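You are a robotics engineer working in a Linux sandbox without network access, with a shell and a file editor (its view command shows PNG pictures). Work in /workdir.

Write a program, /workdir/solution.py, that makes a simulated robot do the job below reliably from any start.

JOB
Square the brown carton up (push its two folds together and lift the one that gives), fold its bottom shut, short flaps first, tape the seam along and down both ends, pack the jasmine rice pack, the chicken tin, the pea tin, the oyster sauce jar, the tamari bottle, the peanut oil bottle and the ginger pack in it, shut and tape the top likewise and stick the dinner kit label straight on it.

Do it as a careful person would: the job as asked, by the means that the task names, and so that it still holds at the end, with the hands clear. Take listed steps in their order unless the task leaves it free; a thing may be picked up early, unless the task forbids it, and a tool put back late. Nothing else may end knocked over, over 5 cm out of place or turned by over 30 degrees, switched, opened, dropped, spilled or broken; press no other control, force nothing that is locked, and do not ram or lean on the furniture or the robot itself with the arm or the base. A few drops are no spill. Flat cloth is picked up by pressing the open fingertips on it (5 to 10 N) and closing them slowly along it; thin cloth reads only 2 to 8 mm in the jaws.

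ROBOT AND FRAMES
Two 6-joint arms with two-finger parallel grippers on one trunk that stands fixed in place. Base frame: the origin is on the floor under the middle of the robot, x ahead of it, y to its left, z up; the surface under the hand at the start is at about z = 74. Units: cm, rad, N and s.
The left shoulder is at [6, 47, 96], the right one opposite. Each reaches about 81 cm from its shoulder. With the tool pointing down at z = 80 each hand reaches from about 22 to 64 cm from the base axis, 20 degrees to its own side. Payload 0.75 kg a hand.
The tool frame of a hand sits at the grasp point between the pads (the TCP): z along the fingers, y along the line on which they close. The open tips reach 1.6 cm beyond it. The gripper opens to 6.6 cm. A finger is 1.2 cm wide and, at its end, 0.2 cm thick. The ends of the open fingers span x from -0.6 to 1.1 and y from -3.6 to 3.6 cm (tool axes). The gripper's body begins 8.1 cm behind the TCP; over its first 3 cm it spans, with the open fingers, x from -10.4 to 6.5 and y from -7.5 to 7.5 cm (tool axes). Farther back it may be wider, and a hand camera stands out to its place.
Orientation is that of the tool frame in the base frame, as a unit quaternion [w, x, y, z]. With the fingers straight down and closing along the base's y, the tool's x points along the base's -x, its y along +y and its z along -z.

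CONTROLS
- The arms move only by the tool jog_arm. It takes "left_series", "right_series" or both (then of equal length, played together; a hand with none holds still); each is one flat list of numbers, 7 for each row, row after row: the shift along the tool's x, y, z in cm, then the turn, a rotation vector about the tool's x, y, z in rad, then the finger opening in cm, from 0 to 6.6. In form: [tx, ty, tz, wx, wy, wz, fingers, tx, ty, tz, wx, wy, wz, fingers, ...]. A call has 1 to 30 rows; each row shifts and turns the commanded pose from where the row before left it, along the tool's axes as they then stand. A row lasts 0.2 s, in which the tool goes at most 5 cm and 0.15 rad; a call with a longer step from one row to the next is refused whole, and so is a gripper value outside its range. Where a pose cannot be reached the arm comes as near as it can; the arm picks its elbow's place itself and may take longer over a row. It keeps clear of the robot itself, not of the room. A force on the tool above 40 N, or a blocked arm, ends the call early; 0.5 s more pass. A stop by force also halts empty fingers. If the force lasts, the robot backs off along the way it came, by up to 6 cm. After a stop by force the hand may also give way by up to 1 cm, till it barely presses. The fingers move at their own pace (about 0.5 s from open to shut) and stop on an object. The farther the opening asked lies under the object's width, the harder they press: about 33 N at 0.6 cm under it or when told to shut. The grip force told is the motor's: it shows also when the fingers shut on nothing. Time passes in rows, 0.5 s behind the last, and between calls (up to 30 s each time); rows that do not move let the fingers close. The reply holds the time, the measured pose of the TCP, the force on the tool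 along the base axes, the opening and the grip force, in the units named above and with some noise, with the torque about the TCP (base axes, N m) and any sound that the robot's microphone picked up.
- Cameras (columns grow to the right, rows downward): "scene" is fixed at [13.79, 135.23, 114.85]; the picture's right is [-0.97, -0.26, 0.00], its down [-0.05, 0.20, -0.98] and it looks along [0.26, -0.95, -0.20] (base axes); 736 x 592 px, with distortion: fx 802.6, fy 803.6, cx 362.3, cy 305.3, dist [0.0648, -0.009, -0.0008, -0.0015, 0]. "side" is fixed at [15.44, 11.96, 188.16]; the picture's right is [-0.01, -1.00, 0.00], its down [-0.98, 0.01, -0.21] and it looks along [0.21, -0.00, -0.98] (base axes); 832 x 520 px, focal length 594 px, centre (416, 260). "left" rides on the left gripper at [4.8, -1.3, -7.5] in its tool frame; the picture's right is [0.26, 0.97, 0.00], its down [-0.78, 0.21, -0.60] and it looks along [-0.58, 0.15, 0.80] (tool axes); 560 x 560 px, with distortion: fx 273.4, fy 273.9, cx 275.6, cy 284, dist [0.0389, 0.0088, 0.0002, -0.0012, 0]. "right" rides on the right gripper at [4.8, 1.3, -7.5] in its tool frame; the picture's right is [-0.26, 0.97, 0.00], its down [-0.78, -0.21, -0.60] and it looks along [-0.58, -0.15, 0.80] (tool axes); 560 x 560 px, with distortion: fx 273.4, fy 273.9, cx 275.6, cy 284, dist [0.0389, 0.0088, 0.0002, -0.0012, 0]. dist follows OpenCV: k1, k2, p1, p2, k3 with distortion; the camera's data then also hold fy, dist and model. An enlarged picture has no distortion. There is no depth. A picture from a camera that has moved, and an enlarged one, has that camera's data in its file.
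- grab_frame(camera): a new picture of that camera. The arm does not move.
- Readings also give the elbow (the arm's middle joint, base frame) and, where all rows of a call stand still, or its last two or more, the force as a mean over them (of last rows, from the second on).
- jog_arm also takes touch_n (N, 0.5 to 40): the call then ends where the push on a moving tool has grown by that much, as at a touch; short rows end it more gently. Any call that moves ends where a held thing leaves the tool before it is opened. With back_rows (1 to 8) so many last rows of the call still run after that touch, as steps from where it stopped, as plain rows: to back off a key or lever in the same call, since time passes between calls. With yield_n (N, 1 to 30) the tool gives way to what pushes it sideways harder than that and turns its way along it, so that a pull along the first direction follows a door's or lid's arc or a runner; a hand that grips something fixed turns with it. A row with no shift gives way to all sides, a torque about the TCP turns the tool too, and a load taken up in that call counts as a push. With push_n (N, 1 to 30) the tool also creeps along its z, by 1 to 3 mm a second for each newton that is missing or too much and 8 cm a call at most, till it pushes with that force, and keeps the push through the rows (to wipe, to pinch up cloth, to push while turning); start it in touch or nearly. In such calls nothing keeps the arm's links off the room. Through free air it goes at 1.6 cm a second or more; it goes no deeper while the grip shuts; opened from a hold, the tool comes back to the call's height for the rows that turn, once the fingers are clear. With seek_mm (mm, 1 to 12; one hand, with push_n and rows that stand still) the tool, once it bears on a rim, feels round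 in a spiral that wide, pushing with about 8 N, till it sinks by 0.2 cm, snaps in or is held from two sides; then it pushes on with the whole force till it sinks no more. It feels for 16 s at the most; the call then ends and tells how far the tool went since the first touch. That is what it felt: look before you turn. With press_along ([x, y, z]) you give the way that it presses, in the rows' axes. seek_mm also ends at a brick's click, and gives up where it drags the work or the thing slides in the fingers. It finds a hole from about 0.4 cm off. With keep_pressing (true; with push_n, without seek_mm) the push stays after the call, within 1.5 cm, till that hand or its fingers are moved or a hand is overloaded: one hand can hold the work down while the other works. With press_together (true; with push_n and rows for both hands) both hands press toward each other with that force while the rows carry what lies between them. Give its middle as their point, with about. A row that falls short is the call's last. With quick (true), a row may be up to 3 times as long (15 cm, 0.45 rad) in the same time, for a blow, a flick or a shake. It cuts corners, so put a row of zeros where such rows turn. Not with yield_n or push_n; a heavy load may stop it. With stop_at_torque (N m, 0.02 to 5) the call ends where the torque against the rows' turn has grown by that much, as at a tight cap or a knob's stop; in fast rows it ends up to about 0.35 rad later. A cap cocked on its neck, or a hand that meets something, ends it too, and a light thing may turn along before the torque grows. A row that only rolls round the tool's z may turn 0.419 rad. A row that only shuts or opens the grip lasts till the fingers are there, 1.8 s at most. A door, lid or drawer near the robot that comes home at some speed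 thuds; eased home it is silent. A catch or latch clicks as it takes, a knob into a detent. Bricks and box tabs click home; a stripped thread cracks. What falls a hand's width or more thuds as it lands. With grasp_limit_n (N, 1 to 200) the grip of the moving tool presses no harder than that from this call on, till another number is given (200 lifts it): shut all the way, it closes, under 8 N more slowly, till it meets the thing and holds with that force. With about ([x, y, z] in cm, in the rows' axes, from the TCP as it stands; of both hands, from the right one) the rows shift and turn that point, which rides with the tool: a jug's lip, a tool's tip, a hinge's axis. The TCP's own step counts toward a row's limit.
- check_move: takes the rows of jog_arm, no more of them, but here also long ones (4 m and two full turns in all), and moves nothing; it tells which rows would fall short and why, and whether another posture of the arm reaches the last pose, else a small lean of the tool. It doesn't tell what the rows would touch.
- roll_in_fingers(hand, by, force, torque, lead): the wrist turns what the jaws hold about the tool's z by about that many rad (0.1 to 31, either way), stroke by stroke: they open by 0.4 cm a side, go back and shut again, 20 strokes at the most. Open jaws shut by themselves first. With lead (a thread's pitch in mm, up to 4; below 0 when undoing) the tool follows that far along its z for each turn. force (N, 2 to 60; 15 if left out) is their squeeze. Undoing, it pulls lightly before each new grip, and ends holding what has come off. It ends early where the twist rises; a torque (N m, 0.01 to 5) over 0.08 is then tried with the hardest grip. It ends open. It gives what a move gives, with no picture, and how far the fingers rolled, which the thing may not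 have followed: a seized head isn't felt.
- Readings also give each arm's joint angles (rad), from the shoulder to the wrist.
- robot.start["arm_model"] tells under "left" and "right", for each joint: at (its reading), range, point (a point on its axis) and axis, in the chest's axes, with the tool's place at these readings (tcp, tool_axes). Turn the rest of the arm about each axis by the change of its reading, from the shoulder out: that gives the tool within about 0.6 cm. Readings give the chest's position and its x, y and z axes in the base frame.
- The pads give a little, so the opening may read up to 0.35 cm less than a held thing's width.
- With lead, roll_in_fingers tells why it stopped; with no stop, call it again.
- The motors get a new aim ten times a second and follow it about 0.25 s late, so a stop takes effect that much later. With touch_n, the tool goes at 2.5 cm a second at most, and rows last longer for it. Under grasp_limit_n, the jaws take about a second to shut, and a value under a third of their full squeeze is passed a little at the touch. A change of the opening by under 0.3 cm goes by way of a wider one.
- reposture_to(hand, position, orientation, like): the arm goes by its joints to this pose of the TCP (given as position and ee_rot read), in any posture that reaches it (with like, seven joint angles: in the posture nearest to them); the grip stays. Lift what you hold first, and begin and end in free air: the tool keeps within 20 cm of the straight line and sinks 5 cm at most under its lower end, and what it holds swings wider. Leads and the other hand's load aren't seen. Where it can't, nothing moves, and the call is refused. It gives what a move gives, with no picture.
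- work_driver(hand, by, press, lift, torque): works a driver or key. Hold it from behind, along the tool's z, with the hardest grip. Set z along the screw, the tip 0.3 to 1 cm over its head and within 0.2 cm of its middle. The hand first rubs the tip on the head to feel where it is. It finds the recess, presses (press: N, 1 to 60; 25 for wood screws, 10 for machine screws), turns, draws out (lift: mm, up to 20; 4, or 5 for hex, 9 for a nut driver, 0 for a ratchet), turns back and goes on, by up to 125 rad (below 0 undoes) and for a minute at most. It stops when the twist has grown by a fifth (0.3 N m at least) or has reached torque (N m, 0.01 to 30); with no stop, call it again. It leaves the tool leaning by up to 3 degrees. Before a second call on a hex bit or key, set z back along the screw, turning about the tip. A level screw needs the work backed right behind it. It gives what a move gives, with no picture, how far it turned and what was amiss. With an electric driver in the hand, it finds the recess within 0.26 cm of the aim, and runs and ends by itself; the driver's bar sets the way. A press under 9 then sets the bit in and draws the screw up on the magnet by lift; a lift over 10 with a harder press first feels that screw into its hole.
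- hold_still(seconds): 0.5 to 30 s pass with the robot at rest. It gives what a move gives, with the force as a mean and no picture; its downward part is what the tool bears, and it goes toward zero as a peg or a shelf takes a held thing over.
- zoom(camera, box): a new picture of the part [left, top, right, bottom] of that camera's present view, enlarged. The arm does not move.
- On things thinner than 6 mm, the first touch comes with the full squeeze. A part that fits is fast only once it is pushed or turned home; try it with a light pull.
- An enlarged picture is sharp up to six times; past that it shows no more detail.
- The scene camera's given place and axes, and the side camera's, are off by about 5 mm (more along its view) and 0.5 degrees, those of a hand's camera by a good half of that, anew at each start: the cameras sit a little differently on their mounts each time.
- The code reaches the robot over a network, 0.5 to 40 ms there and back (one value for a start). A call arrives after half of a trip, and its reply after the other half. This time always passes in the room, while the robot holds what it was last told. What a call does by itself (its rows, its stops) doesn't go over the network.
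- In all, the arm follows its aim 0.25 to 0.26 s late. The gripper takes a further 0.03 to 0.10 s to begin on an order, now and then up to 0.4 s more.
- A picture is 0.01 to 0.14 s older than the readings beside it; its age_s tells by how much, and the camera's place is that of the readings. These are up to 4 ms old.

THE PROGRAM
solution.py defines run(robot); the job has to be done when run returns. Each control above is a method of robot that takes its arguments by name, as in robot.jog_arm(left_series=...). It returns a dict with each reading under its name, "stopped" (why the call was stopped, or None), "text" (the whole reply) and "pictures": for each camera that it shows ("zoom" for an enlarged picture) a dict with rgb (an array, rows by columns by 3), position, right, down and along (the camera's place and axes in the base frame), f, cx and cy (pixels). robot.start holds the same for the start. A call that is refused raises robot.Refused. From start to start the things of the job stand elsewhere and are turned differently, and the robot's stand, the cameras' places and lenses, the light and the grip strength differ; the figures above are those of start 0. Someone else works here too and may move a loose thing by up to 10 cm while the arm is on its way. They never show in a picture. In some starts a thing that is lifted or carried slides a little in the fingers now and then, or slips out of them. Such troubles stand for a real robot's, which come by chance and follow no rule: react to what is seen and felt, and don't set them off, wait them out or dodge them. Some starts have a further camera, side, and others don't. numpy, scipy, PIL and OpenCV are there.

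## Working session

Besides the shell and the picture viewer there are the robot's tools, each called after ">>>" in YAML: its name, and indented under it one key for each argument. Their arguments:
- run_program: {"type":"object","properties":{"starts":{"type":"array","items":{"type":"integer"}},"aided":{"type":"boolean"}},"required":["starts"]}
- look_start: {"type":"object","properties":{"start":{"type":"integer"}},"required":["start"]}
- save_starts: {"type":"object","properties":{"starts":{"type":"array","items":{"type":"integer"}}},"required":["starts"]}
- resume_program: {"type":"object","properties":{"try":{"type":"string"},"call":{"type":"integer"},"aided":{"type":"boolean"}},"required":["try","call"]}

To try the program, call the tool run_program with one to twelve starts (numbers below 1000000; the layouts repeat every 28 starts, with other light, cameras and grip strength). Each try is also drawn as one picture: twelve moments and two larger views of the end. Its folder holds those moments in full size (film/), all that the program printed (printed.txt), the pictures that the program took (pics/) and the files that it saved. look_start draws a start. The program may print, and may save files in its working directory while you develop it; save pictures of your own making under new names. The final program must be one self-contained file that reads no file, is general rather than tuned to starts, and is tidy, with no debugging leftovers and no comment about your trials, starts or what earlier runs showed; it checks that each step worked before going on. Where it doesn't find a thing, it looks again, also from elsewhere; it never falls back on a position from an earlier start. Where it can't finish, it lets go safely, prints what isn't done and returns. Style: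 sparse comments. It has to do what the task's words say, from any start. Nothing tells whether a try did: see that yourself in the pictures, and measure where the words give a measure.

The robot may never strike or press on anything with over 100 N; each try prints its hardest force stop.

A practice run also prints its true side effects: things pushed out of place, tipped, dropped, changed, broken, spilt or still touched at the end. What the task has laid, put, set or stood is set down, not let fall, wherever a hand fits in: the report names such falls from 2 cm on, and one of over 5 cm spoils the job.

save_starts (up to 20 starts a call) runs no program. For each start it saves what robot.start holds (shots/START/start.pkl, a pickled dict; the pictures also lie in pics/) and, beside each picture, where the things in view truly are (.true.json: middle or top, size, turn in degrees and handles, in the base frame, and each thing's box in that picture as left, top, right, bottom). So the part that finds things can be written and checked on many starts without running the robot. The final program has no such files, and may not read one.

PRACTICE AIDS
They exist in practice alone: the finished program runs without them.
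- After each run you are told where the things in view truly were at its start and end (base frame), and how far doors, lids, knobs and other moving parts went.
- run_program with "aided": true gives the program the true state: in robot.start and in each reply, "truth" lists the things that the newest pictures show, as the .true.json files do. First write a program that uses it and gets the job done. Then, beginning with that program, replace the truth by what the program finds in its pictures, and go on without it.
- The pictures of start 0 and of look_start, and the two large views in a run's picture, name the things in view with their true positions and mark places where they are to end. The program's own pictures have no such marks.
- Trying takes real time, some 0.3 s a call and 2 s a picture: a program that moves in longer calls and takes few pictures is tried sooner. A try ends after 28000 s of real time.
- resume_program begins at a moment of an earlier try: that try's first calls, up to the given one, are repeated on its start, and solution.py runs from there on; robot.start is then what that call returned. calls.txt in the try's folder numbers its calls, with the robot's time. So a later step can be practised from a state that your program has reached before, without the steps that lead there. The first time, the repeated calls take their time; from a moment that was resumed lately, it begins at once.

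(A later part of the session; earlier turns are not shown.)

```bash
cd /workdir; cp -r src src_076; ls; ls runs | tail -15; cat src/h_tape.py
```

```text
build.py
data
dev
dry.sh
ed.py
mont.py
mv.sh
pics
rep.sh
runs
shots
show.sh
solution.py
src
src_072
src_073
src_074
src_076
start0
summ.py
tm.sh
v
074_start25
074_start27
075_start11
076_start28
076_start30
076_start31
076_start32
076_start33
076_start34
076_start35
076_start36
076_start37
076_start44
076_start46
076_start48
# ---- Tape and label ----

GUN_GRASP = pose((-3.3, -1.7, 2.7), aim(-Z, X))
ROLLER = shift(14.1, -5, 2.9)
PRESSES = ((6, 0), (7.5, 0.6), (8, -0.7))


def approach(cell, arm, thing, way):
    """Brings a hand to the head of a way that depends on a thing's frame, and sees that the thing is still there."""
    for _ in tries(4, f'the {thing.name} does not stay in its place'):
        arm.grip = OPEN
        arm.reach(*way(thing.frame))
        if cell.sight(thing, arm) < 2:
            arm.reach(*way(thing.frame))
            return way(thing.frame)


def gun_way(frame):
    """The way down to the gun's handle, and up by way of the gun's edge, where its weight cannot twist it."""
    edge = frame @ shift(14.1, -6.25, 0.3)
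    yaw = min(0, bearing(edge[:3, 3] - SHOULDER['right']) - bearing(frame[:3, 0]) - 25)
    way = [frame @ shift(x, -z / 6, z) @ GUN_GRASP @ turn(X, 11 + z / 2) for x, z in ((3, 20), (-1.2, 5), (-1.2, 0), (0, 0))]
    way += [edge @ shift(0, 0, 30 * max(0, t - 0.75)) @ turn(Z, yaw * t * t) @ turn(X, 90 * t) @ shift(0, 1.25, 0)
            @ turn(Z, -40 * t * t) @ shift(-14.1, 5, -0.3) @ GUN_GRASP for t in np.linspace(0.125, 1, 8)]
    return way + [shift(0, 0, 17) @ way[-1]]


def gauge_gun(cell, slips=(0,)):
    """Measures where the roller is over the seam, as the left hand sees it."""
    def scene(v):
        return cell.carton.parts() + tape_shape(arm.at @ nudge(v[:6]) @ arm.hold)

    arm, picture = cell.right, cell.picture(cell.left)
    picture.hiding, place = [], picture.place
    fits = [fit([picture], scene, slid * np.eye(12)[0], (0.7, 0.7, 0.7, 3, 5, 4, 0.5, 0.5, 0.5, 2, 2, 2), (24, 12, 6, 3, 1.5),
                lambda _, v: place @ nudge(v[6:])) for slid in slips]
    values, support, _ = max(fits, key=lambda result: result[1])
    arm.hold = nudge(values[:6] * (support > 0.25)) @ arm.hold
    arm.point, arm.width = (arm.hold @ ROLLER)[:3, 3], arm.gap


def take_gun(cell):
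    arm, gun = cell.right, cell.gun
    for _ in tries(3, 'the fingers miss the tape gun'):
        way = approach(cell, arm, gun, gun_way)
        cell.gun_rest = gun.frame if cell.gun_rest is None or apart(cell.gun_rest, gun.frame)[0] > 4 else cell.gun_rest
        arm.grip = 4.5
        arm.move(*way[1:3], speed=12)
        arm.correct()
        arm.grip = 3.2
        arm.move(way[3], speed=3)
        if arm.clasp(2.2):
            break
        arm.fingers(4.5)
        arm.move(*way[2::-1], speed=8)
    gun.frame = arm.goal @ inv(GUN_GRASP)
    arm.carry(gun, 2)
    arm.move(*way[4:-1], speed=8)
    arm.weight = 3.2
    arm.move(way[-1])


def return_gun(cell):
    arm = cell.right
    way = gun_way(cell.gun_rest)[::-1]
    arm.reach(*way)
    arm.move(way[1])
    arm.weight = 2
    arm.move(*way[2:-4], speed=8)
    arm.carry()
    cell.gun.frame = cell.gun_rest
    arm.grip = 4.5
    arm.move(way[-3], speed=2)
    arm.move(*way[-2:])


def run_gun(cell, mending):
    """Rolls the tape up the far wall, along the seam and down the near wall, while the left hand steadies the carton."""
    def roller(x, z, angle, aside=0):
        return top @ pose((x, aside - np.interp(x, (7, 12), (0.1, 0.4)), z), np.column_stack([-Z, X, -Y])) @ turn(Z, angle) @ inv(right.hold @ ROLLER)

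    def free(angle):
        T = roller(14, -3.5, angle)
        leaflet = Part(shift(cell.front + 44, cell.edge, TABLE) @ turn(Y, 28), (0, -72, 0), (20, 0, 40))
        parts = hand_parts(T, right.gap) + gun_shape(T @ right.hold)
        return stretch('right', T) < 57 and clearance(parts, cell.feeder.parts() + FURNITURE + [leaflet]) > 1

    def near(x, z, aside=0):
        return x, z, next((a for a in range(72, 54, -2) if roller(x, z, a)[2, 3] > 93.5), 54), aside

    def swing(*steps, speed=8):
        right.move(*[roller(*step) for step in steps], speed=speed)
        right.correct()

    def roll(push, *steps):
        """Rolls under a push, with the hand turned on as far as the gun pries it open; returns how often the tape was heard."""
        push, shares = top[:3, :3] @ push, [] if right.push.any() else [0.4, 0.75]
        for share, step in [(share, steps[0]) for share in shares] + [(1, step) for step in steps]:
            T, pried = roller(*step), np.interp(right.gap - right.width, (0.02, 0.06, 0.2, 0.6), (0, 4, 8.5, 20))
            right.move(T @ turn(Z, pried * np.sign(right.moment(T, push) @ T[:3, 2])), speed=4, push=share * push)
            right.correct(0.6)
        return cell.heard.split('snap')[-1].count('rip')

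    left, right = cell.arms
    top = cell.carton.top
    take_gun(cell)
    swing((9, 4, 0), speed=15)
    gauge_gun(cell, (-3, -1.5, 0, 1.5, 3))
    far = next(filter(free, range(-62, -32, 3)), -32)
    for force, aside in PRESSES:
        swing((9, 4, 0))
        gauge_gun(cell)
        swing((14.5, 3.5, far), (14.5, -2.8, far, aside))
        cell.heard = ''
        stuck = roll(-force * X, *[(12.4, z, far, aside) for z in (-3.2, -2.3, -1.4, -0.4)]) > 1
        swing((14.5, 0, far), (14.5, 3.5, far), speed=5)
        if stuck:
            break
    swing((9.5, 4, 0))
    gauge_gun(cell)
    swing((10, 2.4, 4))
    cell.heard = ''
    require(roll(-7.5 * Z, *[(x, 1.3, 4) for x in (10, 7, 3, -1)]) > 1 or mending, 'the tape does not stick')
    left.move(shift(0, 0, 3) @ left.goal, shift(-1, 14, 6) @ left.goal)
    steady = top @ tip((4, 5.5, 0.4), lean(45, 0.5 * X - Y), Y - 0.5 * X)
    roll(-7.5 * Z, (-5, 1.3, 6))
    left.reach(shift(2, 5, 3) @ steady, steady)
    left.move(shift(0, 0, 3) @ steady, steady, speed=7)
    left.move(steady, push=-10 * Z)
    roll(-7.5 * Z, (-8, 1.3, 6), (-10, 1.3, 6))
    swing((-10.5, 3, 6), (-14.5, 2.5, 25), speed=5)
    for force, aside in PRESSES:
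        swing(near(-14.5, -1.2, aside))
        cell.heard = ''
        if roll(force * X, *[near(-12.4, z, aside) for z in (-1.2, -2.3, -3.4, -4.5)]):
            break
    swing((-14, -4.5, 50), (-16, -4.5, 30), (-17, -4.5, 15), (-18, 5, 15), speed=6)
    return_gun(cell)
    left.move(shift(0, 0, 3) @ left.goal, shift(0, 10, 6) @ left.goal)
    left.park()


def tape_shares(cell):
    """How much of the seam and of each end shows tape, which is deeper in colour than the card or else glares."""
    cell.measure(cell.right, 2, 1)
    top, shares = cell.carton.top, []
    strips = [[(x, 0, 0.3) for x in range(-10, 11)]] + [[(11.4 * s, 0, -z) for z in np.arange(0.8, 5, 0.5)] for s in (1, -1)]
    for strip, arm, facing in zip(strips, (cell.right, cell.right, cell.left), (Z, top[:3, 0], -top[:3, 0])):
        lines = apply(top, [np.array(strip) + y * Y for y in (-1.2, 1.2, -4.5, 4.5)])
        picture = cell.look(arm, np.vstack(lines), (24, 32), facing=facing)
        pixels = picture.project(lines)
        _, depth, light = np.moveaxis(picture.hsv(picture.pick(cv2.blur(picture.rgb, (3, 3)), pixels)), -1, 0)
        covered = (depth[:2].max(0) > depth[2:].mean(0) + 0.07) | (light[:2].max(0) > 1.12 * light[2:].max(0))
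        seen = picture.pick(picture.clear, pixels).all(0)
        shares.append(covered[seen].sum() / max(1, seen.sum()))
    return shares


def tape(cell):
    for mending in range(3):
        if mending:
            cell.right.park()
            straddle_seam(cell)
            cell.measure(cell.right, 3, 1)
        run_gun(cell, mending)
        seam, *ends = tape_shares(cell)
        if seam > 0.8 and min(ends) > 0.6:
            return
    require(seam > 0.6, 'the seam is not taped')
    print('Not done: the tape does not reach well down both ends.')


PEELING = ((-9.7, 16.5), (-8, 11), (-7.5, 7.5), (-2.6, 7.4), (-2.6, 9.9), (-3.1, 9.4), (-3.4, 9), (-5, 12.5), (-11, 21.5), (-12, 26.5))
LAYING = ((-5, 15), (-2, 8.5), (-1.7, 6.5), (-3.2, 4), (-3.8, 1.5), (-3.9, 0.6), (-3.6, 1), (-8, 1), (-11, 5))


def label_way(frame, steps, tilt, skew, side):
    return [frame @ tip((x, 0, z), lean(tilt, X) + skew * Y, side * Y) for x, z in steps]


def peel_label(cell, middle):
    """Takes the label off its feeder by the free end; returns the way to lay it round a middle."""
    def freedom(grip):
        ways = label_way(feeder.frame, PEELING, 50, *grip), label_way(middle, LAYING, 55, *grip)
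        bends = [q[4] for way in ways for T in way for q in postures(arm.side, T)[:1]]
        return min(0.17, *bends, *[arm.entry(way)[0] for way in ways])

    def on_feeder():
        return fit([cell.picture(arm)], lambda v: feeder_shape(feeder.frame @ spot(*v))[:2], [0] * 4, (1, 1, 0.7, 5), (12, 5, 2, 1.2))

    arm, feeder = cell.right, cell.feeder
    grip = max(itertools.product((0, 0.25), (-1, 1)), key=freedom)
    for _ in tries(3, 'the label does not come off its feeder'):
        way = approach(cell, arm, feeder, lambda frame: label_way(frame, PEELING, 50, *grip))
        arm.move(way[1])
        way = label_way(feeder.frame @ spot(*on_feeder()[0]), PEELING, 50, *grip)
        for T, gap in zip(way[2:], (4.4, 4.4, 4.4, 2, 0)):
            arm.grip = gap
            arm.move(T, speed=4)
            arm.correct(0.6)
        arm.move(*way[7:9], speed=5)
        if on_feeder()[1] < 0.5:
            arm.move(way[9])
            return label_way(middle, LAYING, 55, *grip)


def label(cell):
    def pressing(x, z):
        return middle @ tip((x, 0, z), lean(40, 0.3 * X - Y), -X)

    def press(x):
        left.move(pressing(x, 2), pressing(x, 0.5), speed=8)
        left.move(pressing(x, 0), speed=2, push=-6 * Z)

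    left, right = cell.arms
    middle = cell.carton.top @ shift(0, -4, 0.1)
    left.park()
    way = peel_label(cell, middle)
    right.reach(*way)
    right.move(way[1])
    right.correct()
    right.move(*way[2:5], speed=4)
    left.grip = 0
    left.reach(shift(0, 4, 0) @ pressing(3, 7), pressing(3, 0))
    press(3)
    right.move(way[5], speed=3)
    right.grip = 1.2
    right.move(way[6], speed=2)
    right.move(*way[7:], speed=3)
    right.park()
    left.move(pressing(3, 2), speed=6)
    for x in (0, -2.5, -5, 5):
        press(x)
        left.move(pressing(x, 2), speed=6)
    picture = cell.look(left, apply(middle, [(x, y, 0) for x in (-7, 7) for y in (-5, 5)]), (24, 30))
    frame, support = max((refine([picture], label_shape, middle @ shift(x, 0, 0), (24, 12, 5, 2)) for x in (-3, 0, 3)), key=lambda r: r[1])
    left.park()
    require(support > 0.3 and apart(frame, middle)[1] < 0.17, 'the label does not lie straight on the carton')
```

```bash
cd /workdir; cat tm.sh rep.sh mv.sh; cat dev/ts.py
```

```text
#!/bin/bash
grep -E 'R\(.*T\(|rip|snap|  tape ' runs/$1/moves.txt | sed -E "s/^([0-9]+) .*F(\[[^]]*\]) g([0-9.]*) R/\1 R/; s/ +S=.*C\(/ C(/; s/ t90$//; s/,(87|79)\.[0-9]\) y/) /; s/.*-- [0-9]+ \{'heard': (.*)\}/  \1/; s/ +gun [0-9]+ .*sup/ gauge/" | awk '{ if ($0 ~ /^  /) printf "%s", $0; else printf "\n%s", $0 }' | sed -E 's/ \([^)]*\)//g; s/["'"'"']//g'
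#!/bin/bash
# rep.sh NNN [pattern]
for d in $(ls -d /workdir/runs/$1_* | sort -t t -k3 -n); do echo "== ${d##*/} $(grep '^# m' $d/log.txt | tail -1)"; grep -E "${2:-RETRY|FAIL|DONE|  tape |moved|branch|thud}" $d/log.txt | sed 's/; the commanded pose.*one//; s/ (the readings are from after the stop)//' | cut -c1-230; done
#!/bin/bash
d=${1:-$(ls -d /workdir/runs/* | tail -1)}; cut -c1-240 $d/moves.txt | sed 's/roll:[0-9]*//; s/ *S=[0-9].*C(/ C(/; s/^\([0-9]*\) [0-9.]* /\1 /; s/ t90$//'
"""ts.py RUNGLOB : tape strokes, one line per pass"""
import re,sys,glob
for pat in sys.argv[1:]:
  for d in sorted(glob.glob(f'/workdir/runs/{pat}*')):
    heard={}; out=''
    for l in open(d+'/moves.txt'):
        m=re.match(r"\s+-- (\d+) .*'heard': (.*)",l)
        if m: heard[m[1]]=''.join({'rip':'*','snap':'S'}[w] for w in re.findall(r'\b(rip|snap)\b',m[2]))
        if l.startswith('  gun') and not out.endswith('G '): out+='\n'+d[-11:].replace('start','').strip('s/')+' '+l.split()[1]+' G '
        if l.startswith('  tape'): out+=' =>'+l.strip()[4:].replace(' ','')[-22:]
        m=re.match(r"(\d+) .* g([\d.]+) R\((.*?)\)T\((.*?)\)t(\d+)( P\d+)?",l)
        if m and (m[6] or heard.get(m[1])): out+=f"{m[4]}t{int(m[5])-90}{heard.get(m[1],'')} "
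    print(out.strip()) if out else 0
```

```bash
cd /workdir; cat src/c_motion.py; cat src/a_kin.py
```

```text
# ---- Motion ----

# How far each joint yields to the arm's weight, to its friction and to a load.
DROOP = vec(0, 2.7, 2, 5, 4, 0) / 1000
DRAG = vec(4, 16, 10, 5, 6, 5) / 1000
GIVE = vec(5, 8, 6, 40, 40, 55) / 1000
RAISE = vec(0, -1, 0, 0, 0, 0)


class Arm:
    def __init__(self, hands, side):
        self.hands, self.side, self.sign = hands, side, 1 if side == 'left' else -1
        self.errors, self.grip = np.zeros(18), OPEN
        self.carry()
        self.read(hands.robot.start)
        self.resync()
        self.home = self.solve(tip((34, 42 * self.sign, 106), lean(15, X), -X))

    def read(self, reply):
        s = -self.sign
        self.reading = np.delete(reply[self.side + '_joint angles'], 2) * (s, 1, 1, s, 1, s)
        self.gap, self.squeeze = reply[self.side + '_finger_gap'], reply[self.side + '_grip_force']

    def carry(self, thing=None, weight=0.0):
        self.held, self.weight, self.point = thing, weight, 1.6 * Z
        self.width, self.source = (self.gap, self.goal) if thing else (0, None)
        self.hold = inv(self.goal) @ thing.frame if thing else np.eye(4)
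        self.load = [part.moved(inv(self.goal)) for part in thing.parts()] if thing else []

    def check_load(self):
        if self.held and self.gap < self.width / 3:
            self.held.frame = pose((self.goal - self.source)[:3, 3] * (0.7, 0.7, 0)) @ self.source @ self.hold
            self.held.lost = True
            self.carry()
            raise Trouble('something slipped out of the fingers')
        if self.held:
            self.held.frame = self.goal @ self.hold

    def offset(self, q, errors=None):
        """How far the joints truly are from their readings."""
        errors = self.errors if errors is None else errors
        return np.radians(errors[:6] + errors[6:12] * weight_torques(self.side, q))

    def moment(self, T, force):
        centre = self.load[0].frame[:3, 3] if self.load else Z
        return np.cross(T[:3, :3] @ self.point, force) + np.cross(T[:3, :3] @ centre, self.weight * Z)

    def support(self, q):
        """What the command needs on top of a posture to bear the arm and its load, and to push with its point."""
        wrench = np.r_[self.weight * Z + self.force, self.moment(chain(self.side, q)[0], self.force)]
        return GIVE * (jacobian(self.side, q).T @ wrench) / 100 - DROOP * weight_torques(self.side, q)

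    def resync(self):
        self.force, self.push = np.zeros((2, 3))
        self.sent = chain(self.side, self.reading + self.support(self.reading))[0]
        self.q = self.reading + self.offset(self.reading)
        self.drag, self.trim = np.zeros((2, 6))

    def anchor(self):
        """Names the commanded pose outright, since it is not known after a row has fallen short."""
        robot, s = self.hands.robot, -self.sign
        with contextlib.suppress(robot.Refused):
            self.read(robot.reposture_to(hand=self.side, position=self.sent[:3, 3].tolist(),
                                         orientation=np.roll(Rotation.from_matrix(self.sent[:3, :3]).as_quat(), 1).tolist(),
                                         like=np.insert(self.reading * (s, 1, 1, s, 1, s), 2, 0).tolist()))

    @property
    def goal(self):
        return chain(self.side, self.q)[0]

    @property
    def at(self):
        return chain(self.side, self.reading + self.offset(self.reading))[0]

    @property
    def lag(self):
        return self.at[:3, 3] - self.goal[:3, 3]

    def parts(self, q):
        T = chain(self.side, q)[0]
        return arm_parts(self.side, q, max(self.gap, self.grip)) + [part.moved(T) for part in self.load]

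    def solve(self, T, like=np.zeros(6)):
        options = [q for q in postures(self.side, T) if ease(q - self.offset(q)) > 0]
        require(options, f'the {self.side} hand cannot reach {T[:3, 3].round()}')
        return min(options, key=lambda q: np.abs(q - like).sum())

    def within_reach(self, T):
        outward = unit((apply(T, -HAND * Z) - SHOULDER[self.side]) * (1, 1, 0))
        return pose(-1.2 * max(0, stretch(self.side, T) - 59) * outward) @ T

    def room(self, way, q):
        """How near the joints come to their ends along a list of poses, begun in a posture."""
        least = ease(q - self.offset(q))
        for A, B in zip(way, way[1:]):
            count = int(max(np.array(apart(A, B)) / (4, 0.2))) + 1
            for t in np.arange(1, count + 1) / count:
                before, q = q, min(postures(self.side, blend(A, B, t)), key=lambda p: np.abs(p - q).sum(), default=None)
                if q is None or np.abs(q - before).max() > 0.8:
                    return -1
                least = min(least, ease(q - self.offset(q)))
        return least

    def entry(self, way):
        """The room along a list of poses and the posture to begin it in."""
        rated = [(self.room(way, q), q) for q in postures(self.side, way[0])]
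        return max(rated, key=lambda r: min(r[0], 0.15) - np.abs(r[1] - self.q).sum() / 200, default=(-1, None))

    def row(self, q, remaining):
        self.force = self.force + (self.push - self.force) / (remaining if self.push.any() else min(2, remaining))
        self.drag = np.clip(self.drag + (q - self.q) / 0.008, -1, 1)
        self.trim = self.trim * np.exp(-norm(q - self.q) / 0.5)
        self.q = q
        step = inv(self.sent) @ chain(self.side, q - self.offset(q) + self.support(q) + DRAG * self.drag + self.trim)[0]
        slide, spin = step[:3, 3], rotvec(step[:3, :3])
        slide, spin = slide / max(1, norm(slide) / 4.99), spin / max(1, norm(spin) / 0.149)
        self.sent = self.sent @ pose(slide, rot(spin))
        return [float(v) for v in (*slide, *spin, self.grip)]

    def move(self, *way, speed=18.0, push=0 * Z):
        self.hands.move({self: way}, speed, lambda s: push)

    def slide(self, *offset, **options):
        self.move(shift(*offset) @ self.goal, **options)

    def back(self, distance, **options):
        self.move(self.goal @ shift(0, 0, -distance), **options)

    def fingers(self, gap):
        self.grip = min(gap, OPEN)
        self.hands.follow({self: [self.q]})

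    def clasp(self, width):
        self.fingers(0)
        return max(0.1, width - 0.7) < self.gap < width + 0.6

    def correct(self, share=0.9):
        """Takes the present lag out of the moves that follow, except along a push."""
        lag = self.q - self.reading - self.offset(self.reading)
        if self.push.any():
            J, along = jacobian(self.side, self.q), unit(self.push)
            depth = np.r_[along, np.cross(self.goal[:3, :3] @ self.point, along)] @ J @ lag
            lag = lag - np.linalg.solve(J, np.r_[depth * along, 0, 0, 0])
        self.trim = np.clip(self.trim + share * lag, -0.04, 0.04)

    def track(self, corners):
        """The rows of a way by the joints; while the wrist passes through straight, no other joint moves."""
        rows = []
        for a, b in zip(corners, corners[1:]):
            if a[4] * b[4] < 0 and (a != b).sum() > 1:
                straight = a + (b - a) * a[4] / (a[4] - b[4])
                rows += self.track([a, *[straight + np.clip(q, -0.3, 0.3) * np.eye(6)[4] for q in (a, b)], b])
                continue
            way = [chain(self.side, q)[0] for q in np.linspace(a, b, 9)]
            count = max(np.abs(b - a).max() / 0.2, 8 * (np.array([apart(*pair) for pair in zip(way, way[1:])]) / (4.2, 0.13)).max())
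            rows += list(np.linspace(a, b, int(count) + 2)[1:])
        return rows

    def detours(self, end):
        middle = (self.q + end) / 2
        yield []
        for height in (0.12, 0.25, 0.45):
            yield [middle + height * RAISE]
            yield [self.q + height * RAISE, end + height * RAISE]
        for height in (0, 0.2, 0.4):
            yield [self.q + height * RAISE, self.home, end + height * RAISE]
        rng = np.random.default_rng(0)
        for _ in range(150):
            yield [q + RAISE * rng.uniform(0, 0.3) + rng.normal(0, spread, 6) * (0.5, 0.3, 0.5, 1, 1, 1)
                   for q, spread in ((self.q, 0.15), (middle, 0.6), (end, 0.15))]

    def route(self, end):
        """A track to a posture round what is in the way; the berth narrows only toward the two ends."""
        obstacles = self.hands.obstacles(self)
        first, last = (clearances(self.parts(q), obstacles) for q in (self.q, end))
        widest = np.where(np.minimum(first, last) < -1, np.minimum(first, last), 3)
        best, chosen = -1.5, None
        for vias in self.detours(end):
            if any(ease(q) < min(0.1, ease(self.q), ease(end)) for q in vias):
                continue
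            track = self.track([self.q, *vias, end])
            spare = 0
            for k, q in enumerate(track):
                berth = np.minimum(widest, np.minimum(first + 0.7 * k, last + 0.7 * (len(track) - k - 2)))
                spare = min(spare, (clearances(self.parts(q), obstacles) - berth).min())
                if spare <= best:
                    break
            else:
                best, chosen = spare, track
                if best > -0.1:
                    break
        require(chosen, f'the {self.side} hand finds no free way')
        return chosen

    def travel(self, end):
        self.push = 0 * Z
        require(any(self.hands.play({self: self.route(end)}) for _ in range(4)), f'the {self.side} hand is held up')

    def reach(self, *way):
        """Travels to the first of some poses, in a posture from which the rest can be followed."""
        room, q = self.entry(way)
        require(room > 0, f'the {self.side} hand cannot work at {way[-1][:3, 3].round()}')
        self.travel(q)

    def park(self):
        self.grip = self.grip if self.held else OPEN
        if np.abs(self.q - self.home).max() > 0.01:
            self.travel(self.home)


class Hands:
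    def __init__(self, robot):
        self.robot, self.heard = robot, ''
        self.left, self.right = self.arms = [Arm(self, side) for side in SIDES]

    def other(self, arm):
        return self.arms[arm is self.left]

    def obstacles(self, arm):
        return FURNITURE + self.other(arm).parts(self.other(arm).q)

    def note(self, reply):
        self.heard += str(reply.get('heard', ''))
        for arm in self.arms:
            arm.read(reply)
        return reply['stopped'] or next((key for key in reply if 'out of reach' in key), None)

    def wait(self, seconds):
        self.note(self.robot.hold_still(seconds=seconds))

    def play(self, tracks):
        """Sends joint tracks of equal length; False if the robot stopped short."""
        count = len(next(iter(tracks.values())))
        for first in range(0, count, 30):
            rows = range(first, min(first + 30, count))
            series = {arm.side + '_series': [v for k in rows for v in arm.row(track[k], count - k)] for arm, track in tracks.items()}
            stop = self.note(self.robot.jog_arm(**series))
            for arm in tracks:
                if stop:
                    arm.resync()
                    if 'out of reach' in stop:
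                        arm.anchor()
                elif np.abs(arm.q - arm.reading).max() > 1.5:
                    arm.q = arm.solve(arm.goal, arm.reading)
            for arm in self.arms:
                arm.check_load()
            if stop:
                return False
        return True

    def follow(self, tracks):
        """Plays tracks, and goes on more slowly after a stop, which the joints' friction alone can cause."""
        pushes = {arm: arm.push for arm in tracks}
        for _ in tries(3, 'a hand is held up'):
            for arm in tracks:
                arm.push = pushes[arm]
            if self.play(tracks):
                return
            done = sum(norm(np.array(track) - arm.q) for arm, track in tracks.items()).argmin()
            tracks = {arm: [q for pair in zip([arm.q, *track[done:]], track[done:]) for q in np.linspace(*pair, 3)[1:]]
                      for arm, track in tracks.items()}

    def move(self, ways, speed=18.0, push=None):
        """Moves one hand or both straight through their lists of poses, leg for leg, while a push builds up or fades."""
        for arm in ways:
            arm.push = push(arm.sign) if push else 0 * Z
        legs = max(len(way) for way in ways.values())
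        ways = {arm: [arm.goal, *way] + [way[-1]] * (legs - len(way)) for arm, way in ways.items()}
        pace = vec(0.2 * speed, min(0.12, 0.02 * speed))
        clock = np.cumsum([0] + [1e-3 + max((apart(*way[k:k + 2]) / pace).max() for way in ways.values()) for k in range(legs)])
        rows = int(max(clock[-1], *[norm(arm.push - arm.force) / 4 for arm in ways])) + 1
        moments = np.interp(np.linspace(0, clock[-1], rows + 1)[1:], clock, np.arange(legs + 1)) - 1e-9
        tracks = {arm: [arm.q] for arm in ways}
        for (arm, way), s in itertools.product(ways.items(), moments):
            tracks[arm].append(arm.solve(blend(way[int(s)], way[int(s) + 1], s % 1), tracks[arm][-1]))
            require(np.abs(tracks[arm][-1] - tracks[arm][-2]).max() < 2, f'the {arm.side} wrist is at its end')
        self.follow({arm: track[1:] for arm, track in tracks.items()})

    def both(self, way, speed=18.0, push=None):
        """Moves each hand through the poses that a function gives for its side, 1 or -1."""
        self.move({arm: way(arm.sign) for arm in self.arms}, speed, push)
"""Sets up a carton, packs a dinner kit in it, tapes it shut and labels it."""
import contextlib
import itertools

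import cv2
import numpy as np
from scipy.spatial.transform import Rotation

X, Y, Z = np.eye(3)
TABLE = 74.0
OPEN = 6.6
SIDES = ('left', 'right')


class Trouble(Exception):
    pass


def require(condition, complaint):
    if not condition:
        raise Trouble(complaint)


def tries(count, complaint):
    yield from range(count)
    raise Trouble(complaint)


# ---- Geometry ----

def vec(*values):
    return np.array(values, float)


def norm(v):
    return np.linalg.norm(v, axis=-1)


def unit(v):
    v = np.asarray(v, float)
    return v / (norm(v)[..., None] + 1e-12)


def sin(degrees):
    return np.sin(np.radians(degrees))


def cos(degrees):
    return np.cos(np.radians(degrees))


def wrap(angle, period=2 * np.pi):
    return (angle + period / 2) % period - period / 2


def heading(degrees):
    return vec(cos(degrees), sin(degrees), 0)


def bearing(v):
    return np.degrees(np.arctan2(v[1], v[0]))


def rot(v):
    return cv2.Rodrigues(np.array(v, float))[0]


def rotvec(R):
    return Rotation.from_matrix(R).as_rotvec()


def pose(p, R=np.eye(3)):
    T = np.eye(4)
    T[:3, :3], T[:3, 3] = R, p
    return T


def shift(x, y, z):
    return pose((x, y, z))


def turn(axis, degrees):
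    return pose(0, rot(unit(axis) * np.radians(degrees)))


def spot(x, y, z, yaw):
    return shift(x, y, z) @ turn(Z, yaw)


def inv(T):
    return pose(-T[:3, :3].T @ T[:3, 3], T[:3, :3].T)


def apply(T, points):
    return np.asarray(points, float) @ T[:3, :3].T + T[:3, 3]


def blend(A, B, t):
    return pose(A[:3, 3] + t * (B[:3, 3] - A[:3, 3]), A[:3, :3] @ rot(t * rotvec(A[:3, :3].T @ B[:3, :3])))


def apart(A, B):
    """The distance and the angle between two poses."""
    return norm(A[:3, 3] - B[:3, 3]), np.arccos(np.clip(((A[:3, :3] * B[:3, :3]).sum() - 1) / 2, -1, 1))


def aim(z, x):
    z = unit(z)
    x = unit(x - z * np.dot(x, z))
    return np.column_stack([x, np.cross(z, x), z])


def lean(degrees, toward):
    return unit(toward) * sin(degrees) - Z * cos(degrees)


def tip(point, along, camera):
    """The tool pose with the fingertips at a point and the hand's camera on a given side."""
    return pose(point, aim(along, camera)) @ shift(-0.25, 0, -1.6)


# ---- Kinematics ----

SHOULDER = {'left': vec(6, 47, 96), 'right': vec(6, -47, 96)}
UPPER, KINK, FORE, HAND = 30.58, 0.196, 30.0, 19.98
LOW = vec(-3.05, -1.81, 0.45, -3.05, -1.83, -3.05)
HIGH = vec(3.05, 1.22, 2.8, 3.05, 2.19, 3.05)


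def chain(side, q):
    """The tool pose, and a point on each joint's axis with its direction."""
    R0 = rot(Z * q[0])
    elbow = SHOULDER[side] + R0 @ rot(Y * (q[1] + KINK))[:, 2] * UPPER
    R2 = R0 @ rot(Y * (q[1] + q[2]))
    wrist = elbow + R2[:, 2] * FORE
    R3 = R2 @ rot(Z * q[3])
    R = R3 @ rot(Y * q[4]) @ rot(Z * q[5])
    points = np.array([SHOULDER[side], SHOULDER[side], elbow, wrist, wrist, wrist])
    axes = np.array([Z, R0[:, 1], R0[:, 1], R2[:, 2], R3[:, 1], R[:, 2]])
    return pose(wrist + R[:, 2] * HAND, R), points, axes


def jacobian(side, q):
    T, points, axes = chain(side, q)
    return np.vstack([np.cross(axes, T[:3, 3] - points).T, axes.T])


def stretch(side, T):
    return norm(T[:3, 3] - T[:3, 2] * HAND - SHOULDER[side])


def postures(side, T):
    """Both wrist postures for a tool pose; none when it is out of reach."""
    w = T[:3, 3] - T[:3, 2] * HAND - SHOULDER[side]
    d = norm(w)
    if not 12 < d < UPPER + FORE - 0.3:
        return []
    bend = np.arccos((d * d - UPPER ** 2 - FORE ** 2) / (2 * UPPER * FORE))
    q0 = np.arctan2(w[1], w[0])
    q1 = np.arccos(w[2] / d) - np.arctan2(FORE * np.sin(bend), UPPER + FORE * np.cos(bend)) - KINK
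    q2 = bend + KINK
    W = (rot(Z * q0) @ rot(Y * (q1 + q2))).T @ T[:3, :3]
    q3, q4, q5 = np.arctan2(W[1, 2], W[0, 2]), np.arccos(np.clip(W[2, 2], -1, 1)), np.arctan2(W[2, 1], -W[2, 0])
    return [vec(q0, q1, q2, q3, q4, q5), vec(q0, q1, q2, wrap(q3 + np.pi), -q4, wrap(q5 + np.pi))]


def weight_torques(side, q):
    T, points, axes = chain(side, q)
    masses = ((0.8, 0.35 * points[1] + 0.65 * points[2], 2), (0.75, 0.4 * points[2] + 0.6 * points[3], 3),
              (1.0, points[3] + 9 * T[:3, 2], 6))
    torque = np.zeros(6)
    for mass, centre, n in masses:
        arm = centre - points[:n]
        torque[:n] += 0.0981 * mass * (arm[:, 0] * axes[:n, 1] - arm[:, 1] * axes[:n, 0])
    return torque


def ease(q):
    return min((q - LOW).min(), (HIGH - q).min())
```

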